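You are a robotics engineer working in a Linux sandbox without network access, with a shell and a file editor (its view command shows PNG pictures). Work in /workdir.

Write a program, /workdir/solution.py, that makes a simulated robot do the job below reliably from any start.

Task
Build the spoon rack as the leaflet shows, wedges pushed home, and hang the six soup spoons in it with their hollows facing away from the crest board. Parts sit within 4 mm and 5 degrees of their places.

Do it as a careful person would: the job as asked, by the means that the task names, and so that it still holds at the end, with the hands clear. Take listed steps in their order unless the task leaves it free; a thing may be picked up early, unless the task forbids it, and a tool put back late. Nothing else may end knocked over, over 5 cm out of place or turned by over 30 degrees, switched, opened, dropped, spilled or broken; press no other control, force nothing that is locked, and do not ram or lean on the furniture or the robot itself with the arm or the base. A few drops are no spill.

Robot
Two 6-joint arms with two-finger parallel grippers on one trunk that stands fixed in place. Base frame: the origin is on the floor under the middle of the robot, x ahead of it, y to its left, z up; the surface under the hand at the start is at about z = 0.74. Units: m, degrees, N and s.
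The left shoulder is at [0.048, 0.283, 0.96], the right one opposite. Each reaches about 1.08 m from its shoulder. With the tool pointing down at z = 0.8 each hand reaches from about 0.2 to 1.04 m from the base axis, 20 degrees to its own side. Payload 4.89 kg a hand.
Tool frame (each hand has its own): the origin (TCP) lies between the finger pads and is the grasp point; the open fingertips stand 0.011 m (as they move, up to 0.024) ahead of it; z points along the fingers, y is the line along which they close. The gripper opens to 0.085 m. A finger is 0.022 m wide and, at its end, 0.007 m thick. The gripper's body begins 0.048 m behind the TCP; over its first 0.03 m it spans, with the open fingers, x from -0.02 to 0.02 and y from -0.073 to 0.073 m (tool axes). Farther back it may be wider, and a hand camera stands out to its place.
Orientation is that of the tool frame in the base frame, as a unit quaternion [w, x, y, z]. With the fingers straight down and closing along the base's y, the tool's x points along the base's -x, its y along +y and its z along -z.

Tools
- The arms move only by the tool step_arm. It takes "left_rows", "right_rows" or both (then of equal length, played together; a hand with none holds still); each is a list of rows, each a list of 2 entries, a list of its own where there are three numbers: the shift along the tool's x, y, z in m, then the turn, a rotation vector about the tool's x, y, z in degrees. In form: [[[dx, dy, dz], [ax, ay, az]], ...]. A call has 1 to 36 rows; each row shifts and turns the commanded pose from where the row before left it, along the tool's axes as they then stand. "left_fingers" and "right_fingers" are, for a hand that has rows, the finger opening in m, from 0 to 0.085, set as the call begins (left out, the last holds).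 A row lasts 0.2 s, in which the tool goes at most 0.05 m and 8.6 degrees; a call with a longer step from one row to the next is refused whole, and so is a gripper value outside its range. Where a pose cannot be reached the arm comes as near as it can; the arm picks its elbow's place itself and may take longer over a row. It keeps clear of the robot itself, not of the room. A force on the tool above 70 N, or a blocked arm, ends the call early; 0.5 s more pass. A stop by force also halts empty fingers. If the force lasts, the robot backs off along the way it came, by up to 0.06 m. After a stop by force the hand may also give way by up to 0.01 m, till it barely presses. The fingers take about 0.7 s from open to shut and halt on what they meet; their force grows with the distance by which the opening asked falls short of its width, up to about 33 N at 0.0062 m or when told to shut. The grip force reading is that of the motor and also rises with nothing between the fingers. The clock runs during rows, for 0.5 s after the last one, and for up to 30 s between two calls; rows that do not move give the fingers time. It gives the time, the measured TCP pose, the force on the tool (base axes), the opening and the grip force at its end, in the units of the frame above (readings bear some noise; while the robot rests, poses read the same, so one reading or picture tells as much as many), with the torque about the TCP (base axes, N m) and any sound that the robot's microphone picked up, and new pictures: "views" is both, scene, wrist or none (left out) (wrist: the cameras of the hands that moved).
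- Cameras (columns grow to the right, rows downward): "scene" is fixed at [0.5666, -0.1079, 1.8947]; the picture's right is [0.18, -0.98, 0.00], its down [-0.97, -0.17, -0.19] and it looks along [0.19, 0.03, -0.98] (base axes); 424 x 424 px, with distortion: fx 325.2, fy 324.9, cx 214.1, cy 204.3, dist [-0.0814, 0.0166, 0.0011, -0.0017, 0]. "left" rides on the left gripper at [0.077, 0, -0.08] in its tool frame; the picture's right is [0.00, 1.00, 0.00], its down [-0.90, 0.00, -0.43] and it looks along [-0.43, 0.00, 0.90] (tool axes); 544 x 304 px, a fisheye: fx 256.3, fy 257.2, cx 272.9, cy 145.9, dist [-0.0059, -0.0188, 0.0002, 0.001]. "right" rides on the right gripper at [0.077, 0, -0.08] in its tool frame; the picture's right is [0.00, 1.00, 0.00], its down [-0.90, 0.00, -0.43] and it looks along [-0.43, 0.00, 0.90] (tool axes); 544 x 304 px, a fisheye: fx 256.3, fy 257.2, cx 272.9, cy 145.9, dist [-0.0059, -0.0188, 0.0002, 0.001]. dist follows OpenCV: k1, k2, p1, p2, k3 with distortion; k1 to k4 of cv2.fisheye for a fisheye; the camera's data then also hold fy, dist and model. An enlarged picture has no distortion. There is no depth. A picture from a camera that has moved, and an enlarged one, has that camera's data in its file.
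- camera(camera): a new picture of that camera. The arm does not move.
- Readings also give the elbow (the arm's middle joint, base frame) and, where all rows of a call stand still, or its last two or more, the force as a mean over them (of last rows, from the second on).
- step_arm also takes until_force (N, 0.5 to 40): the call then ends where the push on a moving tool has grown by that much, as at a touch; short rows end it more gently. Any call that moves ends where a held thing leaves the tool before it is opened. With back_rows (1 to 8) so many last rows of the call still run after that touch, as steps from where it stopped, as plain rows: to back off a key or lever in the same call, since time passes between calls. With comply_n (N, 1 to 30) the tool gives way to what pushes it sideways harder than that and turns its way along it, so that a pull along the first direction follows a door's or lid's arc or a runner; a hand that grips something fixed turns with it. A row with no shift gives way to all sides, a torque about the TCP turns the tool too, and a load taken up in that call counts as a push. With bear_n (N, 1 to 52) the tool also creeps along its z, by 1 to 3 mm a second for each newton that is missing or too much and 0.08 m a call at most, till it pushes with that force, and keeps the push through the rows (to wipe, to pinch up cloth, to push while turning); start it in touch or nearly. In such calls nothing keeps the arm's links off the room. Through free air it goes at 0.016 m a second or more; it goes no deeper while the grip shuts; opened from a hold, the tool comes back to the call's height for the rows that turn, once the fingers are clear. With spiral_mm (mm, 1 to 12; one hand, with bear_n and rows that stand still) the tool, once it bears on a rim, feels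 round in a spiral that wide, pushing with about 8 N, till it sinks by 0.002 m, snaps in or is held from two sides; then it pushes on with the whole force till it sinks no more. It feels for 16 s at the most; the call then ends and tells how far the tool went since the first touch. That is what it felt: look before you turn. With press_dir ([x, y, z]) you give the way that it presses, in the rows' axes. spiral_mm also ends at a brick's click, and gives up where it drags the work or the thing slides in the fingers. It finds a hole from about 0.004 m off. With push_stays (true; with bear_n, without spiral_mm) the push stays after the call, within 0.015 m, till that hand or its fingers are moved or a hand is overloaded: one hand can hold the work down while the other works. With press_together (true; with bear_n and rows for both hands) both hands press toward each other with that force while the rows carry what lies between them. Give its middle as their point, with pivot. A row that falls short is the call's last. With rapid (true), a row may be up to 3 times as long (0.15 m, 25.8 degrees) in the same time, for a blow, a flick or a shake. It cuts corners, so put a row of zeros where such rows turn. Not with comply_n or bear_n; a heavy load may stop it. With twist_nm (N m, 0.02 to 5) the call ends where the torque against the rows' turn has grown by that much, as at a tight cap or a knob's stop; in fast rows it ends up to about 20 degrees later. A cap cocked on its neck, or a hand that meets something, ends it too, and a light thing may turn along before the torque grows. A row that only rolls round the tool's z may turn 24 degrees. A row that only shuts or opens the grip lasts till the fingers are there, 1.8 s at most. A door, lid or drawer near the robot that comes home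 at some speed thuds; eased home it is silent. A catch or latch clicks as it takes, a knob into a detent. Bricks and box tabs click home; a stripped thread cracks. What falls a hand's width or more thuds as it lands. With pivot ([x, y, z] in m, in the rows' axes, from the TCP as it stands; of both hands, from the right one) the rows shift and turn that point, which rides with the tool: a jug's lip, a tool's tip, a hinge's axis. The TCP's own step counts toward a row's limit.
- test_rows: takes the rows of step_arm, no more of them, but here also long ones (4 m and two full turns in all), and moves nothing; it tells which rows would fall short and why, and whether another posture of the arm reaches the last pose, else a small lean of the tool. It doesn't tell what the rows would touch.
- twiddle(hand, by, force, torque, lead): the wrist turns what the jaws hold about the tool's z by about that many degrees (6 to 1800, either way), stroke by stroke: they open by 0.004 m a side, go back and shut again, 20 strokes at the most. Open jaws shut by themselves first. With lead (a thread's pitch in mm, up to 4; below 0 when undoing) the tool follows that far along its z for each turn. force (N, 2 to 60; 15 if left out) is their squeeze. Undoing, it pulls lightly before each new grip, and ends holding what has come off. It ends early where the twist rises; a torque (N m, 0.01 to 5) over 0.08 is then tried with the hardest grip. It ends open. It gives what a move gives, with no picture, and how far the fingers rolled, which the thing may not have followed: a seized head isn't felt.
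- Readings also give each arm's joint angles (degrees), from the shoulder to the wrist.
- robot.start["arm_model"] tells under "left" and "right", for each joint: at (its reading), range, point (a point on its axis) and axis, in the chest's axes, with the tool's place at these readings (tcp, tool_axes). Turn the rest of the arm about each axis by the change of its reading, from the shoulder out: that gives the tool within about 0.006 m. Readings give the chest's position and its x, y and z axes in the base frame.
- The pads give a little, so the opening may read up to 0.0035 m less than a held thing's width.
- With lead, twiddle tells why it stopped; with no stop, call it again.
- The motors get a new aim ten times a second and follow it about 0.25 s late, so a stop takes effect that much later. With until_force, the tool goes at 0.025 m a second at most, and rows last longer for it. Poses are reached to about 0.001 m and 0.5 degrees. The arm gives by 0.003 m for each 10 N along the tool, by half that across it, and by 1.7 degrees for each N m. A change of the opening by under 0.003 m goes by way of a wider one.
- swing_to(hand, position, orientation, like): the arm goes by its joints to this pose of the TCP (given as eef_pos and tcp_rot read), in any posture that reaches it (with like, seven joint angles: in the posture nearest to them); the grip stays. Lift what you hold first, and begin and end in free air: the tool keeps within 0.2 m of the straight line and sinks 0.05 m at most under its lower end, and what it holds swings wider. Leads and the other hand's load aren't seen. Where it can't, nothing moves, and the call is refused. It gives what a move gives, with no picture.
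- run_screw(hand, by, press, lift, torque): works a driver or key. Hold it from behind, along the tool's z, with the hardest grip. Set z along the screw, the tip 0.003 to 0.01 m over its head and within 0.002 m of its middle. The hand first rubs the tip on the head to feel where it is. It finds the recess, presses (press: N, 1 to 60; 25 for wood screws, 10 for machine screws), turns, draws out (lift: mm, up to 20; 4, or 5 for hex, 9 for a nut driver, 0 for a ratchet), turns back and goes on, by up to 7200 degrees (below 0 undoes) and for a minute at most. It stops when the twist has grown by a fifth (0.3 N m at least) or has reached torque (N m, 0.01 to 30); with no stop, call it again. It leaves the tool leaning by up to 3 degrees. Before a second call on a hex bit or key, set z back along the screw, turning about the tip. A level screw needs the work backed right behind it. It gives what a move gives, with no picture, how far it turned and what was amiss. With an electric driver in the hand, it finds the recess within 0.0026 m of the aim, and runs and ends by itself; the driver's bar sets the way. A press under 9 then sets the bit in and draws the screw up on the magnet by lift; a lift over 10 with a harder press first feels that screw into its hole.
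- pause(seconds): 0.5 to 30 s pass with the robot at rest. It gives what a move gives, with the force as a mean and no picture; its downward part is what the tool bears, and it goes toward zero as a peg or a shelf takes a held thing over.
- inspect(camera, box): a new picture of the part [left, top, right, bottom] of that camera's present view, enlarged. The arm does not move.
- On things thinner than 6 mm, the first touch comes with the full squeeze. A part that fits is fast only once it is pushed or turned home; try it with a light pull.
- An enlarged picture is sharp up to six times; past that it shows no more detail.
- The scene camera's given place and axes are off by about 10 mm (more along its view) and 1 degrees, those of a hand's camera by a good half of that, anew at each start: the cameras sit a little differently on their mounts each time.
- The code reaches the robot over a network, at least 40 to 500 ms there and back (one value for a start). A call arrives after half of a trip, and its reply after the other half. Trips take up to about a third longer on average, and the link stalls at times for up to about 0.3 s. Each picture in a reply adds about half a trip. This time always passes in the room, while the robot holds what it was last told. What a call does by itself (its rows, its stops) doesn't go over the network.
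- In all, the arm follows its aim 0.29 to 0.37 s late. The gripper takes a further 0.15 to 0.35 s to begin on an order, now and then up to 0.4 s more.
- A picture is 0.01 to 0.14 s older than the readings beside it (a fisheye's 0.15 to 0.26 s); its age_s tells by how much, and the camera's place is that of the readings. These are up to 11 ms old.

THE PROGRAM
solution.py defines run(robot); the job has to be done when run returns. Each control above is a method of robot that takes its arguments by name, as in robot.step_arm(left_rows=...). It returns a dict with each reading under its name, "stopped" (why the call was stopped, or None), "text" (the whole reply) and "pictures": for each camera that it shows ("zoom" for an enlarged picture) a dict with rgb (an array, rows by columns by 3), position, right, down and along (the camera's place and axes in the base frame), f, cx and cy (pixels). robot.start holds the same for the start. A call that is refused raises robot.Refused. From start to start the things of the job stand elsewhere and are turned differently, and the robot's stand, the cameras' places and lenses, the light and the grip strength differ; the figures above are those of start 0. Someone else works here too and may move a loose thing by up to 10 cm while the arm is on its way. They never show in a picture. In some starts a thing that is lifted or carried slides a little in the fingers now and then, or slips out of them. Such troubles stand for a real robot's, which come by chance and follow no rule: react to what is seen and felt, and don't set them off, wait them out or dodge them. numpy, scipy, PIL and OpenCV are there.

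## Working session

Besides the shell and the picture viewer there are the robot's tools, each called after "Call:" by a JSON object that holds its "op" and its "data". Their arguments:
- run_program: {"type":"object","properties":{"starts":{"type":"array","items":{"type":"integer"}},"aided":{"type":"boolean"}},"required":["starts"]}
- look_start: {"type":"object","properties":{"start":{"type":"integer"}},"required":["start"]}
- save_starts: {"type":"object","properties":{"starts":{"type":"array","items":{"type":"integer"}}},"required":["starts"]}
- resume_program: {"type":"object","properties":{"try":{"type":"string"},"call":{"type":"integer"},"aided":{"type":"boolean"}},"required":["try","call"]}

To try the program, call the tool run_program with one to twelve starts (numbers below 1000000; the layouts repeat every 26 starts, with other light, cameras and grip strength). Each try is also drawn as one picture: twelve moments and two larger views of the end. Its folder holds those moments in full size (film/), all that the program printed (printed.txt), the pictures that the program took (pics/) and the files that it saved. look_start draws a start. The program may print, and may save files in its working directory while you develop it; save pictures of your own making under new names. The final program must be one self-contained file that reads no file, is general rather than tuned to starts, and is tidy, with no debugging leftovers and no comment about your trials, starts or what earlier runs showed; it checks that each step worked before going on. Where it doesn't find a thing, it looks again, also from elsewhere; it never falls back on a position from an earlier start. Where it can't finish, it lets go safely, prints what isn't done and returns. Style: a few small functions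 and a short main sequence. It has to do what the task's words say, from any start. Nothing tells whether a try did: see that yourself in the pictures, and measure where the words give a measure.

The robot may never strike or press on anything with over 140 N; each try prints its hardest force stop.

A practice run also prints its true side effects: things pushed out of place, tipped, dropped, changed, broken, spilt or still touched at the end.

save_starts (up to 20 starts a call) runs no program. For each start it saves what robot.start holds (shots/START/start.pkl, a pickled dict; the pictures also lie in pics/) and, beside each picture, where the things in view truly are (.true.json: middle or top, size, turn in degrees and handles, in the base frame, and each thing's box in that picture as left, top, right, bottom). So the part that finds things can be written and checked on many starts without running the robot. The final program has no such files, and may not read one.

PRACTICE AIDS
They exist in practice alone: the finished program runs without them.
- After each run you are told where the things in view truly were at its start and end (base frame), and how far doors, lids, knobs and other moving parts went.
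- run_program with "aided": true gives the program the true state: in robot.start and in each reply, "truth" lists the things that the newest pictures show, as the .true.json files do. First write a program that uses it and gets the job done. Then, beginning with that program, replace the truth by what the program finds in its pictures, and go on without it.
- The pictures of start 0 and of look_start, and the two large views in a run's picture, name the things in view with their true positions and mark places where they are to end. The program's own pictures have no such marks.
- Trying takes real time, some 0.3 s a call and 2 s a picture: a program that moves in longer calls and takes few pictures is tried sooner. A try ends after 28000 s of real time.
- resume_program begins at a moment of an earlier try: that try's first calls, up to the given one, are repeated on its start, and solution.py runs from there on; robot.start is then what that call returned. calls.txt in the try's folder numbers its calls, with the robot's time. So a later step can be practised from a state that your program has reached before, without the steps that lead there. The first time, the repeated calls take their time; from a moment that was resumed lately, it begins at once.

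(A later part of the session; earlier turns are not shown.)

```bash
cd /workdir; for d in runs/013*; do echo $d; grep "WIDTH\|LIFT\|left the" $d/log.txt | cut -c1-200; done
```

```text
runs/013_start0
WIDTH long ash spoon 135 16.6
WIDTH long ash spoon 110 15.299999999999999
WIDTH long ash spoon 90 14.5
WIDTH long ash spoon 75 18.0
WIDTH long ash spoon 62 20.8
WIDTH long ash spoon 50 23.7
WIDTH long ash spoon 40 25.9
WIDTH long ash spoon 0 45.199999999999996
WIDTH short cherry spoon 90 15.5
WIDTH short cherry spoon 70 15.100000000000001
WIDTH short cherry spoon 55 18.3
WIDTH short cherry spoon 42 22.700000000000003
WIDTH short cherry spoon 32 25.2
WIDTH short cherry spoon 0 39.9
LIFT 0 0 43.9 [-1. -1. 32.] 6
LIFT 22 20 44.0 [ 0.  0. 34.] 6
LIFT 22 20 44.1 [ 0. -1. 32.] 6
LIFT 0 0 44.1 [-1. -1. 31.] 6
LIFT 22 30 43.9 [ 0. -1. 32.] 6
LIFT 22 20 44.2 [-1.  1. 32.] 6
LIFT 45 0 43.9 [-1.  1. 32.] 5
LIFT 0 0 44.0 [ 0. -1. 33.] 6
runs/013_start4
WIDTH long ash spoon 135 16.299999999999997
WIDTH long ash spoon 110 15.5
WIDTH long ash spoon 90 14.4
WIDTH long ash spoon 75 17.6
WIDTH long ash spoon 62 20.9
WIDTH long ash spoon 50 24.0
WIDTH long ash spoon 40 26.5
WIDTH long ash spoon 0 45.1
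WIDTH short cherry spoon 90 15.6
WIDTH short cherry spoon 70 14.7
WIDTH short cherry spoon 55 18.599999999999998
WIDTH short cherry spoon 42 21.9
WIDTH short cherry spoon 32 24.7
WIDTH short cherry spoon 0 40.4
LIFT 0 0 43.9 [-1. -1. 32.] 1
LIFT 22 20 43.9 [ 0.  0. 31.] 0
LIFT 22 20 44.2 [ 2.  1. 30.] 0
LIFT 0 0 44.2 [-2.  0. 32.] 0
LIFT 22 30 43.7 [-1.  1. 34.] 0
LIFT 22 20 43.9 [-1. -3. 31.] 0
LIFT 45 0 44.0 [-1.  1. 30.] 0
LIFT 0 0 44.1 [ 0.  1. 32.] 0
runs/013_start7
WIDTH long ash spoon 135 16.5
WIDTH long ash spoon 110 15.100000000000001
WIDTH long ash spoon 90 14.4
WIDTH long ash spoon 75 17.6
WIDTH long ash spoon 62 20.8
WIDTH long ash spoon 50 24.0
WIDTH long ash spoon 40 26.3
WIDTH long ash spoon 0 45.3
WIDTH short cherry spoon 90 15.5
WIDTH short cherry spoon 70 14.4
WIDTH short cherry spoon 55 17.9
WIDTH short cherry spoon 42 22.1
WIDTH short cherry spoon 32 25.4
LIFT 0 0 44.1 [ 0.  0. 30.] 0
LIFT 22 20 43.9 [ 0.  0. 31.] 0
LIFT 22 20 44.0 [-2.  1. 33.] 0
LIFT 0 0 44.0 [ 0. -1. 32.] 0
LIFT 22 30 44.1 [ 0. -1. 33.] 0
LIFT 22 20 44.2 [ 0.  0. 31.] 0
LIFT 45 0 43.9 [ 0. -1. 32.] 0
LIFT 0 0 43.8 [-1.  0. 32.] 0
```

```bash
cd /workdir && ls -la . src dev tmp | head -120
```

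```text
.:
total 96
drwxr-xr-x  9 agent agent  4096 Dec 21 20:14 .
drwxr-xr-x 22 root  root   4096 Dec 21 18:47 ..
drwxr-xr-x  2 agent agent  4096 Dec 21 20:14 dev
drwxr-xr-x  2 agent agent  4096 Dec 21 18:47 pics
drwxr-xr-x 16 agent agent  4096 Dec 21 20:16 runs
drwxr-xr-x 28 agent agent  4096 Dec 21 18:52 shots
-rw-r--r--  1 agent agent 51766 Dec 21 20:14 solution.py
drwxr-xr-x  2 agent agent  4096 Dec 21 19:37 src
drwxr-xr-x  3 agent agent  4096 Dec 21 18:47 start0
drwxr-xr-x  2 agent agent  4096 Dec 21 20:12 tmp

dev:
total 60
drwxr-xr-x 2 agent agent 4096 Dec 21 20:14 .
drwxr-xr-x 9 agent agent 4096 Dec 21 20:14 ..
-rw-r--r-- 1 agent agent 2276 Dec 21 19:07 base0.py
-rwxr-xr-x 1 agent agent  320 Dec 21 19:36 build.sh
-rw-r--r-- 1 agent agent 3373 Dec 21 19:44 debug.py
-rw-r--r-- 1 agent agent 1528 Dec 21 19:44 e1.py
-rw-r--r-- 1 agent agent 1688 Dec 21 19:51 e2.py
-rw-r--r-- 1 agent agent 4689 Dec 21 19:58 e3.py
-rw-r--r-- 1 agent agent 1998 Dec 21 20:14 e4.py
-rw-r--r-- 1 agent agent 4924 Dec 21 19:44 exp.py
-rw-r--r-- 1 agent agent 1996 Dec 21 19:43 load.py
-rw-r--r-- 1 agent agent  321 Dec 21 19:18 truth.py
-rw-r--r-- 1 agent agent 3315 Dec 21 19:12 vis0.py

src:
total 60
drwxr-xr-x 2 agent agent  4096 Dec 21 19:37 .
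drwxr-xr-x 9 agent agent  4096 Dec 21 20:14 ..
-rw-r--r-- 1 agent agent  2347 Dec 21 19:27 10_geometry.py
-rw-r--r-- 1 agent agent  7397 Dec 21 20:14 20_shapes.py
-rw-r--r-- 1 agent agent 14591 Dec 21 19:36 30_vision.py
-rw-r--r-- 1 agent agent  4718 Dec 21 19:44 40_arms.py
-rw-r--r-- 1 agent agent  8099 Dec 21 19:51 50_hands.py
-rw-r--r-- 1 agent agent  4309 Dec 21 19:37 60_plans.py

tmp:
total 11176
drwxr-xr-x 2 agent agent    4096 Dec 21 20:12 .
drwxr-xr-x 9 agent agent    4096 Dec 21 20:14 ..
-rw-r--r-- 1 agent agent 2413259 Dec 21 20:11 a.png
-rw-r--r-- 1 agent agent    1791 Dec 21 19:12 cal.py
-rw-r--r-- 1 agent agent     408 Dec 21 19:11 cal_cam.npy
-rw-r--r-- 1 agent agent     408 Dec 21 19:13 cal_mix.npy
-rw-r--r-- 1 agent agent     408 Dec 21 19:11 cal_tool.npy
-rw-r--r-- 1 agent agent    1266 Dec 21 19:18 col.py
-rw-r--r-- 1 agent agent     587 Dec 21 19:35 k1.py
-rw-r--r-- 1 agent agent     736 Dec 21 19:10 lg.py
-rw-r--r-- 1 agent agent    1210 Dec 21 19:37 log.txt
-rw-r--r-- 1 agent agent 3028297 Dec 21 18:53 m0.png
-rw-r--r-- 1 agent agent 3124151 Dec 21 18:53 m1.png
-rw-r--r-- 1 agent agent 2778804 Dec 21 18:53 m2.png
-rw-r--r-- 1 agent agent     450 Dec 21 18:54 mo.py
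-rw-r--r-- 1 agent agent     492 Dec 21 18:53 mont.py
-rw-r--r-- 1 agent agent     572 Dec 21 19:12 r1.py
-rw-r--r-- 1 agent agent    1288 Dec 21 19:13 r2.py
-rw-r--r-- 1 agent agent     880 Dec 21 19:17 r3.py
-rw-r--r-- 1 agent agent     783 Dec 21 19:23 r4.py
-rw-r--r-- 1 agent agent     930 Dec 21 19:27 t1.py
-rw-r--r-- 1 agent agent     861 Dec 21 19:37 t2.py
-rw-r--r-- 1 agent agent     354 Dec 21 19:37 t3.py
-rw-r--r-- 1 agent agent     626 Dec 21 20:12 t4.py
-rw-r--r-- 1 agent agent     238 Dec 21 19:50 tr.py
-rw-r--r-- 1 agent agent     383 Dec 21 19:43 v.py
```

```bash
cd /workdir && cat src/10_geometry.py src/20_shapes.py
```

```text
"""Builds the spoon rack and hangs the six spoons in it.

Lengths are in mm and angles in degrees; a pose is a 4 x 4 matrix. The rack's frame lies in the middle of
the foot's top, with x along the foot, y towards the crest board and z up.
"""
import itertools

import cv2
import numpy as np
from numpy.linalg import inv, norm
from scipy import ndimage, optimize, spatial
from scipy.spatial.transform import Rotation

X, Y, Z = np.eye(3)


class Trouble(Exception):
    """A step did not work."""


# ---------------------------------------------------------------- poses

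def pose(x=0, y=0, z=0, rx=0, ry=0, rz=0):
    """The pose with this origin and rotation vector."""
    result = np.eye(4)
    result[:3, :3] = Rotation.from_rotvec([rx, ry, rz], degrees=True).as_matrix()
    result[:3, 3] = x, y, z
    return result


def frame(origin, y, z):
    """The pose with this origin and z axis whose y axis is nearest to y."""
    z = unit(z)
    x = unit(np.cross(y, z))
    result = np.eye(4)
    result[:3] = np.column_stack([x, np.cross(z, x), z, origin])
    return result


def numbers(transform):
    """The six numbers that pose() makes this transform from."""
    return np.r_[transform[:3, 3], Rotation.from_matrix(transform[:3, :3]).as_rotvec(degrees=True)]


def unit(vector):
    return vector / np.maximum(norm(vector, axis=-1, keepdims=True), 1e-9)


def heading(angle):
    return np.array([np.cos(np.radians(angle)), np.sin(np.radians(angle)), 0])


def carry(transform, points):
    return np.asarray(points) @ transform[:3, :3].T + transform[:3, 3]


def shifted(transform, shift):
    result = transform.copy()
    result[..., :3, 3] += shift
    return result


def apart(first, second):
    """Distance and angle between two poses."""
    step = numbers(inv(first) @ second)
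    return norm(step[:3]), norm(step[3:])


def between(first, second, step, turn=7.5):
    """Poses along the straight way from first to second, the first left out."""
    whole = numbers(inv(first) @ second)
    count = int(max(norm(whole[:3]) / step, norm(whole[3:]) / turn) + 1 - 1e-6) or 1
    return [first @ pose(*whole * (i + 1) / count) for i in range(count)]


def tilt(transform):
    return np.degrees(np.arccos(np.clip(transform[2, 2], -1, 1)))


def yaw(transform):
    return np.degrees(np.arctan2(transform[1, 0], transform[0, 0]))


# ---------------------------------------------------------------- the parts

class Field:
    """Signed distance to a region of a plane that is given as a raster."""

    def __init__(self, inside, corner, cell):
        self.corner, self.cell = np.asarray(corner, float), cell
        outer, inner = (cv2.distanceTransform(m.astype(np.uint8), cv2.DIST_L2, 0) for m in (~inside, inside))
        self.values = np.minimum(np.where(inside, 0.5 - inner, outer - 0.5) * cell, 2000)

    def __call__(self, points):
        index = (points[..., :2] - self.corner) / self.cell
        within = np.clip(index, 0, np.array(self.values.shape[::-1]) - 1)
        column, row = np.moveaxis(np.rint(within).astype(int), -1, 0)
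        return self.values[row, column] + norm(index - within, axis=-1) * self.cell


def extruded(flat, across):
    """Distance to a solid, from the distances to its outline and to its faces."""
    return np.hypot(np.maximum(flat, 0), np.maximum(across, 0)) + np.minimum(np.maximum(flat, across), 0)


class Shape:
    """A board cut to an outline (counterclockwise) with holes; plane places the outline in the part's frame."""

    def __init__(self, name, wood, outline, thick, holes=(), plane=pose(), rounded=False, two_ended=False):
        self.name, self.wood, self.thick, self.plane, self.rounded = name, wood, thick, plane, rounded
        self.turns = [pose(), pose(rz=180)] if two_ended else [pose()]
        loops = [np.array(outline, float)] + [np.array(hole, float)[::-1] for hole in holes]
        self.low, self.high = np.r_[loops[0].min(0), -thick / 2], np.r_[loops[0].max(0), thick / 2]
        self.centre, self.radius = carry(plane, (self.low + self.high) / 2), norm(self.high - self.low) / 2
        corner = self.low[:2] - 70
        inside = np.zeros(np.rint((self.high[:2] + 70 - corner) * 4).astype(int)[::-1], np.uint8)
        cv2.fillPoly(inside, [np.rint((loop - corner) * 64).astype(np.int32) for loop in loops], 1, shift=4)
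        self.field = Field(inside > 0, corner, 0.25)
        edges = np.array([edge for loop in loops for edge in self.edges(loop)]) @ plane[:3, :3].T
        self.points, self.tangents, self.faces = edges[:, 0] + plane[:3, 3], edges[:, 1], edges[:, 2:]
        rim = np.array([np.r_[a + (b - a) * t, z] for a, b in zip(loops[0], np.roll(loops[0], -1, 0))
                        for t in np.arange(0, 1, 8 / max(norm(b - a), 1e-6)) for z in (-thick / 2, thick / 2)])
        self.balls = np.c_[carry(plane, rim), np.zeros(len(rim))]

    def edges(self, loop):
        """Samples of the edges of a loop: point, tangent and the normals of the two faces that meet there."""
        half = self.thick * (0.15 if self.rounded else 0.5)
        loop = np.c_[loop, np.zeros(len(loop))]
        for before, a, b in zip(np.roll(loop, 1, 0), loop, np.roll(loop, -1, 0)):
            length, along, last = norm(b - a), unit(b - a), unit(a - before)
            count = int(length / 2.5 + (0.8 if self.rounded else -0.3))
            for t, face in itertools.product((np.arange(count) + 0.5) / max(count, 1), (-Z, Z)):
                yield a + (b - a) * t + face * half, along, face, np.cross(along, Z)
            if along @ last < 0.8 and not self.rounded:
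                for t in (-0.5, 0, 0.5):
                    yield a + Z * half * t, Z, np.cross(last, Z), np.cross(along, Z)


class Thing:
    """A shape at a pose."""

    def __init__(self, shape, where):
        self.shape, self.pose, self.seated = shape, where, False

    @property
    def centre(self):
        return carry(self.pose, self.shape.centre)

    def distance(self, points):
        local = carry(inv(self.pose @ self.shape.plane), points)
        return extruded(self.shape.field(local), abs(local[..., 2]) - self.shape.thick / 2)

    def hides(self, points, eye):
        """Which points lie behind this thing as seen from the eye."""
        back = inv(self.pose @ self.shape.plane)
        start = carry(back, points)
        ray = carry(back, eye) - start + 1e-9
        bounds = np.stack([self.shape.low - start, self.shape.high - start]) / ray
        enter, leave = np.maximum(bounds.min(0).max(1), 0), np.minimum(bounds.max(0).min(1), 1)
        hidden = (leave - enter) * norm(ray, axis=1) > 0.5
        steps = np.linspace(enter[hidden], leave[hidden], 32)[..., None]
        hidden[hidden] = self.shape.field(start[hidden] + steps * ray[hidden]).min(0) < -0.4
        return hidden


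def box(width, height, x=0, y=0, corner=0):
    """Outline of a rectangle with rounded corners."""
    arcs = [(q, a) for q in range(4) for a in ((0, 30, 60, 90) if corner else (45,))]
    return [np.sign(heading(90 * q + 45)[:2]) * (width / 2 - corner, height / 2 - corner)
            + corner * heading(90 * q + a)[:2] + (x, y) for q, a in arcs]


def mirrored(half):
    """Outline from its upper half, which runs from right to left."""
    return list(half) + [(x, -y) for x, y in half[::-1] if y]


def spoon_outline(radius, stem):
    """Outline with the bowl's middle at the origin and the handle along x."""
    return mirrored(stem + [tuple(heading(a)[:2] * (radius + 1.5 * (a > 90), radius)) for a in range(70, 180, 10)]
                    + [(-radius - 1.5, 0)])


def tenon(y, z):
    return [(y + 13, z), (y + 13, z + 32.5), (y + 10.5, z + 35), (y - 10.5, z + 35), (y - 13, z + 32.5), (y - 13, z)]


SPAN, LOW_Y, HIGH_Y, CREST_Y = 100, -40, 14.5, 56
FOOT = Shape("foot", "oak", box(250, 148, corner=7), 22, [box(10.6, 80.8, x) for x in (-SPAN, SPAN)],
             pose(z=-11), two_ended=True)
SIDE = Shape("side", "oak",
             [(-66, 0), (-40, 0), (-40, -18.5), (-38.5, -20), (38.5, -20), (40, -18.5), (40, 0), (70, 0), (70, 190),
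              (62.5, 190), (60.5, 188), (60.5, 165), (51.5, 165), (51.5, 188), (49.5, 190), (42.3, 190), (42.3, 138),
              *tenon(HIGH_Y, 138), (-15.5, 138), (-15.5, 88), *tenon(LOW_Y, 88), (-66, 88)],
             10, [box(12, 13.5, LOW_Y, 106.3), box(12, 13.5, HIGH_Y, 156.3)], frame((0, 0, 0), Z, X))
SHELF = Shape("shelf", "oak", box(270, 44, corner=4), 12,
              [box(11.5, 27.3, x) for x in (-SPAN, SPAN)] + [box(20.3, 14.1, x) for x in (-55, 0, 55)], two_ended=True)
WEDGE = Shape("wedge", "walnut", mirrored([(24, 3.9), (-24, 7)]), 12)
CREST = Shape("crest board", "oak",
              [(-125, 0), (-108, 0), (-105.8, 2.5), (-105.8, 15), (-94.2, 15), (-94.2, 2.5), (-92, 0), (92, 0),
               (94.2, 2.5), (94.2, 15), (105.8, 15), (105.8, 2.5), (108, 0), (125, 0)]
              + [(x, 88 - 23 * (x / 125) ** 2) for x in np.linspace(125, -125, 21)],
              8, plane=frame((0, 0, 0), Z, -Y), two_ended=True)
LONG_SPOON = Shape("long ash spoon", "ash",
                   spoon_outline(23, [(146.5, 0), (146, 5), (143.5, 7.3), (139, 8), (115, 7.5), (75, 6), (48, 4.9),
                                      (41, 5.2), (35, 6.8), (30, 9.8), (23, 14.8), (15, 19.3)]), 12, rounded=True)
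SHORT_SPOON = Shape("short cherry spoon", "cherry",
                    spoon_outline(20.5, [(102.2, 0), (101.7, 4.6), (99.5, 6.8), (95, 7.4), (75, 6.9), (50, 5.4),
                                         (37, 4.7), (31, 5.3), (27, 7.3), (23, 10.5), (19, 14), (13, 17.5)]),
                    12, rounded=True)
STAND = Shape("stand", "oak", box(220, 120), 27, plane=pose(z=-13.5))
STOCK = [(STAND, pose()), (SIDE, pose()), (SIDE, pose(x=80)), (CREST, pose(x=-80, z=-20, rz=90))]
```

```bash
cd /workdir && cat src/30_vision.py src/40_arms.py
```

```text
# ---------------------------------------------------------------- pictures

MOUNT = frame((77, 0, -80), (-0.903, 0, -0.43), (-0.43, 0, 0.903))
# Logarithms of red/green, blue/green and brightness, less those of the bench top: the mean and the spread.
WOODS = {"oak": ((0.45, -0.35, -0.1), (0.13, 0.14, 0.9)), "walnut": ((0.38, -0.03, -0.7), (0.14, 0.13, 0.6)),
         "ash": ((0.28, -0.15, 0.5), (0.09, 0.13, 0.35)), "cherry": ((0.65, -0.39, -0.1), (0.13, 0.16, 0.6)),
         "paper": ((0.17, 0.11, 0.6), (0.08, 0.08, 0.3))}


def log_colours(rgb):
    logs = np.log(cv2.GaussianBlur(rgb.astype(np.float32), (0, 0), 0.6) + 4)
    return np.stack([logs[..., 0] - logs[..., 1], logs[..., 2] - logs[..., 1], logs[..., 1]], -1)


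def bench_colour(colours):
    """The median colour of the green pixels and their share."""
    red, blue, light = np.moveaxis(colours, -1, 0)
    green = (light > 3.6) & (blue < 0.03) & (red + blue < -0.15) & (red < -0.08)
    return (np.median(colours[green], 0) if green.any() else np.array([-0.15, -0.11, 4.7])), green.mean()


class Lens:
    """What is known of a camera: the colour it gives the bench, and its error of place, turn and scale (%)."""

    def __init__(self, picture):
        self.bench, self.error = bench_colour(log_colours(picture["rgb"]))[0], np.zeros(7)


class View:
    """A picture and the place it was taken from; a hand camera's view knows its tool pose and fingers."""

    def __init__(self, picture, lens, tcp=None, fingers=np.zeros((0, 4))):
        self.picture, self.lens = picture, lens
        self.nominal = frame(np.array(picture["position"]) * 1000, picture["down"], np.array(picture["along"]))
        self.tool = self.nominal @ inv(MOUNT)
        if tcp is not None:
            self.tool[:3, 3] = tcp
            self.nominal = self.tool @ MOUNT
        self.fingers = np.c_[carry(self.tool, fingers[:, :3]), fingers[:, 3]]
        colours = log_colours(picture["rgb"])
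        own, share = bench_colour(colours)
        self.colours = (colours - np.r_[lens.bench[:2], (own if share > 0.03 else lens.bench)[2]]).astype(np.float32)
        self.levels = (picture["rgb"].astype(np.float32) / 255) ** 1.4 * 300
        self.usable = cv2.blur(picture["rgb"].max(-1), (5, 5)) > 6
        self.usable = cv2.erode(self.usable.astype(np.float32), np.ones((7, 7)), borderValue=0)
        for (column, row), ball in zip(self.pixels(self.fingers[:, :3]), self.fingers):
            radius = picture["f"] * (ball[3] + 1.5) / norm(ball[:3] - self.eye)
            if abs(column) + abs(row) < 5000:
                cv2.circle(self.usable, (int(column), int(row)), int(radius), 0, -1)

    @property
    def eye(self):
        return carry(self.nominal, self.lens.error[:3])

    def pixels(self, points, error=None):
        error, picture = self.lens.error if error is None else error, self.picture
        local = carry(inv(self.nominal @ pose(*error[:6])), points)
        flat = local[..., :2] / np.maximum(local[..., 2:], 1e-3)
        radius = norm(flat, axis=-1, keepdims=True) + 1e-9
        if picture.get("model") == "fisheye":
            angle = np.arctan(radius)
            flat = flat / radius * angle * np.polyval(np.r_[picture["dist"][::-1], 1], angle ** 2)
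        elif "dist" in picture:
            k1, k2, p1, p2 = picture["dist"][:4]
            skew = 2 * flat * (flat @ [p2, p1])[..., None] + radius ** 2 * [p2, p1]
            flat = flat * (1 + k1 * radius ** 2 + k2 * radius ** 4) + skew
        focal = np.array([picture["f"], picture.get("fy", picture["f"])]) * (1 + error[6] / 100)
        return np.clip(flat * focal + (picture["cx"], picture["cy"]), -1e4, 1e4)

    def likeness(self, wood):
        """For each pixel, from 0 to 1, how like this material it looks."""
        if wood == "bench":
            return np.clip((0.14 - self.colours[..., 0]) / 0.06, 0, 1) * (self.colours[..., 1] < 0.15)
        mean, spread = WOODS[wood]
        return np.minimum(1.4 * np.exp(-0.5 * (((self.colours - mean) / spread) ** 2).sum(-1)), 1)


def sample(image, pixels):
    """The image at a two-dimensional array of pixel positions."""
    return cv2.remap(np.asarray(image, np.float32), pixels.astype(np.float32), None, cv2.INTER_LINEAR)


def lattice(low, high, cell, height):
    columns, rows = np.meshgrid(np.arange(low[0], high[0], cell), np.arange(low[1], high[1], cell))
    return np.stack([columns, rows, np.full(columns.shape, float(height))], -1)


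def plan_views(views, wood, points):
    """The likeness to a material at these points in each view; not a number where a view does not show them."""
    layers = []
    for view in views:
        pixels = view.pixels(points)
        layers.append(np.where(sample(view.usable, pixels) > 0.9, sample(view.likeness(wood), pixels), np.nan))
    return np.array(layers)


def template(model, level, cell):
    """Weights that favour the model's cut at this level and disfavour a border round it."""
    reach = max(norm(carry(where, shape.balls[:, :3])[:, :2], axis=1).max() for shape, where in model) + 12
    reach = np.ceil(reach / cell) * cell
    points = lattice((-reach, -reach), (reach + 1, reach + 1), cell, level)
    inside = np.min([Thing(*part).distance(points) for part in model], 0) < 0
    away = Field(inside, (-reach, -reach), cell).values
    border = (away > 1.5) & (away < 11)
    return (inside / inside.sum() - border / border.sum()).astype(np.float32)


def candidates(model, levels, height, views, centre, radius, count):
    """The best matching level poses, with scores up to 1, of a model whose origin is at this height."""
    shape = model[0][0]
    cell = 1.5 if shape.radius < 40 else 2.5
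    weights = [template(model, level, cell) for level in levels]
    size = len(weights[0])
    low = np.asarray(centre[:2]) - radius - size // 2 * cell
    high = 2 * np.asarray(centre[:2]) - low
    maps = []
    for level in levels:
        layers = plan_views(views, shape.wood, lattice(low, high, cell, height + level))
        seen = np.isfinite(layers).sum(0)
        mean = np.nansum(layers, 0) / np.maximum(seen, 1)
        maps.append(np.where(seen, (mean + np.fmin.reduce(layers)) / 2, 0.2).astype(np.float32))
    best, angles = -1.0, 0.0
    for angle in np.arange(0, 360 / len(shape.turns), 7.5 if shape.radius < 40 else 4):
        turn = cv2.getRotationMatrix2D((size // 2, size // 2), -angle, 1)
        score = np.mean([cv2.matchTemplate(image, cv2.warpAffine(weight, turn, (size, size)), cv2.TM_CCORR)
                         for image, weight in zip(maps, weights)], 0)
        best, angles = np.maximum(score, best), np.where(score > best, angle, angles)
    peaks = np.argwhere((best == ndimage.maximum_filter(best, int(22 / cell))) & (best > 0.2))
    peaks = sorted(map(tuple, peaks), key=lambda peak: -best[peak])[:count]
    return [(best[peak], pose(*low + (np.array(peak[::-1]) + size // 2) * cell, height, rz=angles[peak]))
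            for peak in peaks]


class Edges:
    """The edges of some things that a view should show, and how the picture changes across each."""

    def __init__(self, view, things, others, reach):
        self.view, self.offsets = view, np.arange(-reach, reach + 0.1, 0.5)
        points, tangents = np.concatenate([self.facing(thing) for thing in things], 1)
        shown = sample(view.usable, view.pixels(points)[None])[0] > 0.9 if len(points) else np.zeros(0, bool)
        for other in others + [thing for thing in things if not thing.shape.rounded]:
            shown[shown] = ~other.hides(points[shown], view.eye)
        self.points, self.pixels = points[shown], view.pixels(points[shown])
        along = view.pixels(self.points + tangents[shown]) - self.pixels
        self.normals = unit(along[:, ::-1] * (1, -1))
        self.weights = np.clip(norm(along, axis=1), 0.1, 1)
        self.slopes = np.zeros((0, len(self.offsets)))
        if shown.any():
            steps = np.arange(-reach - 0.5, reach + 0.6, 0.5)[:, None]
            across = self.pixels[:, None] + steps * self.normals[:, None]
            profile = sum(sample(view.levels, across + k * unit(along)[:, None]) for k in (-1.5, 0, 1.5)) / 3
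            change = norm(profile[:, 2:] - profile[:, :-2], axis=2) * (sample(view.usable, across)[:, 1:-1] > 0.9)
            self.slopes = change / (12 + 0.06 * profile[:, 1:-1].mean(2))
            for a, b in spatial.cKDTree(self.pixels).query_pairs(2.5):
                if norm(self.points[a] - self.points[b]) > 6:
                    self.weights[[a, b]] = np.minimum(self.weights[[a, b]], 0.3)

    def facing(self, thing):
        shape = thing.shape
        towards = unit(carry(inv(thing.pose), self.view.eye) - shape.points)
        first, second = np.einsum("nfk,nk->fn", shape.faces, towards)
        chosen = first * second < 0 if shape.rounded else np.maximum(first, second) > 0.03
        return carry(thing.pose, shape.points[chosen]), shape.tangents[chosen] @ thing.pose[:3, :3].T

    def nearest(self):
        """For each edge sample the offset of the picture's edge and how marked it is."""
        rows = np.arange(len(self.slopes))
        index = np.argmax((self.slopes * np.exp(-0.7 * (self.offsets / self.offsets[-1]) ** 2))[:, 1:-1], 1) + 1
        before, peak, after = (self.slopes[rows, index + k] for k in (-1, 0, 1))
        fine = np.clip(0.5 * (before - after) / np.minimum(before - 2 * peak + after, -1e-6), -1, 1)
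        return self.offsets[index] + 0.5 * fine, np.clip((peak - 0.12) / 0.3, 0, 1) * (peak >= np.maximum(before, after))


class Fit:
    """Moves things as one piece, about and along the axes of a pivot, till their edges lie on those in the views.

    Afterwards support is the share of the edges found, seen their length in samples, and motion what was done.
    """

    def __init__(self, things, views, spread, others=(), pivot=None):
        self.things, self.views, self.spread = things, views, np.array(spread, float)
        self.others = [other for other in others if other not in things]
        self.pivot = things[0].pose @ pose(*things[0].shape.centre) if pivot is None else pivot
        self.start, self.state = [thing.pose for thing in things], np.zeros(6)
        self.motion, self.support, self.seen = np.eye(4), 0, 0
        edges, rates = self.observe(2)
        if len(rates) < 12:
            return
        reach = np.clip(np.percentile(norm(rates * self.spread, axis=1), 80) * 2.5, 4, 60)
        self.search(*self.observe(np.ceil(reach)))
        for reach in (5, 3, 2.5, 2.5):
            self.refine(*self.observe(reach), reach / 4)

    def moved(self, state):
        return self.pivot @ pose(*state) @ inv(self.pivot)

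    def place(self, state):
        self.state, self.motion = state, self.moved(state)
        for thing, start in zip(self.things, self.start):
            thing.pose = self.motion @ start

    def observe(self, reach):
        """The edges in all views, and by how many pixels each moves across itself with each of the six numbers."""
        edges = [Edges(view, self.things, self.others, reach) for view in self.views]
        steps = [self.moved(self.state + 0.1 * axis) @ inv(self.motion) for axis in np.eye(6)]
        rates = [np.stack([((e.view.pixels(carry(step, e.points)) - e.pixels) * e.normals).sum(1) * 10
                           for step in steps], 1) for e in edges]
        return edges, np.concatenate(rates)

    def search(self, edges, rates):
        """Draws poses ever closer round those whose edges match best."""
        slopes, weights = (np.concatenate([getattr(e, name) for e in edges]) for name in ("slopes", "weights"))
        every = slice(None, None, len(slopes) // 500 + 1)
        slopes, weights, rates = slopes[every], weights[every], rates[every] * self.spread
        marks = slopes / (slopes + 0.6)
        marks = np.pad(marks - marks.mean(1, keepdims=True), ((0, 0), (1, 1))) * weights[:, None]
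        width, random = marks.shape[1], np.random.default_rng(0)
        draws = random.normal(size=(4000, 6)) * 1.2
        for blur in np.geomspace(max(width / 24, 2), 1.5, 6):
            blurred = ndimage.gaussian_filter1d(marks, blur, axis=1) * blur ** 0.5
            index = np.clip(np.rint(2 * draws @ rates.T + width // 2), 0, width - 1).astype(int)
            score = blurred[np.arange(len(marks)), index].sum(1) / weights.sum() - 0.004 * (draws ** 2).sum(1)
            best = draws[np.argsort(-score)[:40]]
            pairs = best[random.integers(40, size=(3, 1500))]
            draws = np.r_[best, pairs[0] + 0.5 * (pairs[1] - pairs[2]) * random.random((1500, 1))]
        self.place(best[0] * self.spread)

    def refine(self, edges, rates, scale):
        offsets, marked = np.concatenate([e.nearest() for e in edges], 1)
        weights, step = np.concatenate([e.weights for e in edges]), np.zeros(6)
        rates, state = rates * self.spread, self.state / np.maximum(self.spread, 1e-9)
        for _ in range(5):
            trust = weights * marked / (1 + ((offsets - rates @ step) / scale) ** 2)
            step = np.linalg.solve(rates.T * trust @ rates + np.eye(6), rates.T @ (trust * offsets) - state)
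        self.place(self.state + step * self.spread)
        self.seen = weights.sum()
        self.support = (weights * marked * (abs(offsets - rates @ step) < 1.3)).sum() / max(self.seen, 8)


def calibrate(lens, views, foot):
    """Finds a hand camera's error, and the foot's pose, from views of the foot from several sides."""
    sightings = []
    for view in views:
        alone = Thing(FOOT, foot.pose)
        if Fit([alone], [view], (9, 9, 6, 1, 1, 2)).support > 0.45:
            edges = Edges(view, [alone], [], 2.5)
            offsets, marked = edges.nearest()
            good = marked * edges.weights > 0.4
            found = edges.pixels + offsets[:, None] * edges.normals
            sightings.append((view, carry(inv(alone.pose), edges.points[good]), found[good], edges.normals[good]))
    if len(sightings) < 3:
        raise Trouble("too few clear views of the foot to calibrate a hand camera")

    def misses(state):
        where = foot.pose @ pose(*state[7:9], rz=state[9])
        pixels = [((view.pixels(carry(where, points), state[:7]) - found) * normals).sum(1)
                  for view, points, found, normals in sightings]
        return np.concatenate(pixels + [state[:7] / (8, 8, 8, 1, 1, 1, 0.3)])

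    result = optimize.least_squares(misses, np.r_[lens.error, np.zeros(3)], loss="soft_l1", f_scale=0.5)
    lens.error, foot.pose = result.x[:7], foot.pose @ pose(*result.x[7:9], rz=result.x[9])
    return np.median(abs(result.fun))


# ---------------------------------------------------------------- the arms

BENCH = 740
SHOULDER, UPPER, FORE, OFFSET, WRIST, FLANGE = np.array([60, -420, 960]), 425, 392, 134, 100, 242
LIMITS = np.array([(-165, 165), (-90, 107), (14, 158), (-60, 268), (18, 162), (-172, 172)])
RAISE = np.array([0, 1, 0, 1, 0, 0])


def fingertip(opening):
    """How far the fingertips stand ahead of the tool's origin."""
    return np.sqrt(57 ** 2 - (opening / 2 - 5) ** 2) - 33


def gripper_balls(opening):
    """Balls (x, y, z, radius) in the tool's frame that fill the fingers and their links, then the rest."""
    half, tip, swing = opening / 2, fingertip(opening), opening / 85
    knuckle, elbow = np.array([half + 25, tip - 51]), np.array([55 + 7 * swing, -64 - 23 * swing])
    finger = [(x, half + y, tip, 0) for x in (-11, 11) for y in (0, 7)]
    finger += [(x, half + 3.5, tip - 3.5, 3.5) for x in (-7.5, 0, 7.5)]
    finger += [(x, half + 6.8, tip - z, 6.8) for x in (-5, 5) for z in (12, 21, 30)]
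    finger += [(x, half + 9, tip - 44, 9) for x in (-11, 0, 11)] + [(x, *knuckle, 9) for x in (-6, 6)]
    finger += [(0, *(knuckle + (elbow - knuckle) * t), 14) for t in (0.5, 1)] + [(0, 22, -69, 22)]
    body = [(0, 0, -69, 22), (0, 0, -112, 44), (0, 0, -150, 46), (0, 0, -195, 50), (-42, 0, -94, 20), (-42, 0, -112, 20),
            (81, 0, -99, 25), (56, 0, -112, 16)]
    return np.array(finger + [(x, -y, z, r) for x, y, z, r in finger] + body, float)


def placed(poses, balls):
    """The balls carried by each of the poses."""
    points = np.einsum("...ij,kj->...ki", poses[..., :3, :3], balls[:, :3]) + poses[..., None, :3, 3]
    return np.concatenate([points, np.broadcast_to(balls[:, 3:], points.shape[:-1] + (1,))], -1)


class Arm:
    """Kinematics of an arm in its usual posture; the left one mirrors the right. All methods take batches."""

    def __init__(self, name):
        self.name, self.mirror = name, np.diag([1, 1 if name == "right" else -1, 1, 1])

    def joints(self, tools):
        """Joint angles for tool poses; out of reach, the elbow's angle is negative."""
        x, _, z, origin = np.moveaxis((self.mirror @ tools @ self.mirror)[..., :3, :], -1, 0)
        wrist = origin - FLANGE * z - SHOULDER
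        away = np.maximum(norm(wrist[..., :2], axis=-1), OFFSET)
        pan = np.arctan2(wrist[..., 1], wrist[..., 0]) - np.arcsin(OFFSET / away)
        ahead = np.stack([np.cos(pan), np.sin(pan), 0 * pan], -1)
        pitch = np.arctan2(-(z * ahead).sum(-1), -z[..., 2])
        link = ahead * np.cos(pitch)[..., None] - Z * np.sin(pitch)[..., None]
        out, up = ((wrist - WRIST * link) * ahead).sum(-1), (wrist - WRIST * link)[..., 2]
        bend = (out ** 2 + up ** 2 - UPPER ** 2 - FORE ** 2) / (2 * UPPER * FORE)
        elbow = np.arccos(np.clip(bend, -1, 1)) - np.maximum(bend - 1, 0)
        lift = np.arctan2(out, up) - np.arctan2(FORE * np.sin(elbow), UPPER + FORE * np.cos(elbow))
        lean = np.arccos(np.clip((z * np.cross(Z, ahead)).sum(-1), -1, 1))
        roll = np.arctan2((x * np.cross(link, z)).sum(-1), -(x * link).sum(-1))
        return np.degrees(np.stack([pan, lift, elbow, lift + elbow - pitch, lean, roll], -1))

    @staticmethod
    def slack(joints):
        """By how many degrees the joints stay within their limits."""
        return np.minimum(joints - LIMITS[:, 0], LIMITS[:, 1] - joints).min(-1)

    def chain(self, joints):
        """The tool poses at these joint angles, and balls that fill the arm."""
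        pan, lift, elbow, wrist, lean, roll = np.moveaxis(np.radians(joints), -1, 0)[..., None]
        ahead, side = X * np.cos(pan) + Y * np.sin(pan), Y * np.cos(pan) - X * np.sin(pan)
        upper, fore, link = (ahead * np.sin(a) + Z * np.cos(a)
                             for a in (lift, lift + elbow, lift + elbow - wrist + np.pi / 2))
        z = np.cross(link, side) * -np.sin(lean) + side * np.cos(lean)
        x = np.cross(link, z) * np.sin(roll) - link * np.cos(roll)
        middle = SHOULDER + UPPER * upper
        end = middle + FORE * fore
        head = end + OFFSET * side + WRIST * link
        tools = np.zeros(x.shape[:-1] + (4, 4)) + np.eye(4)
        tools[..., :3, :] = np.stack([x, np.cross(z, x), z, head + FLANGE * z], -1)
        balls = [(SHOULDER + UPPER * t * upper + 138 * side, 70) for t in (0.3, 0.55, 0.8, 1)]
        balls += [(middle + FORE * t * fore, 68 - 16 * t) for t in (0, 0.2, 0.4, 0.6, 0.8)]
        balls += [(end + s * side, 56) for s in (-28, 20, 75)] + [(head - s * link, 56) for s in (0, 60, 120)]
        balls = np.stack([np.concatenate([point, 0 * pan + radius], -1) for point, radius in balls], -2)
        return self.mirror @ tools @ self.mirror, balls @ self.mirror
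```

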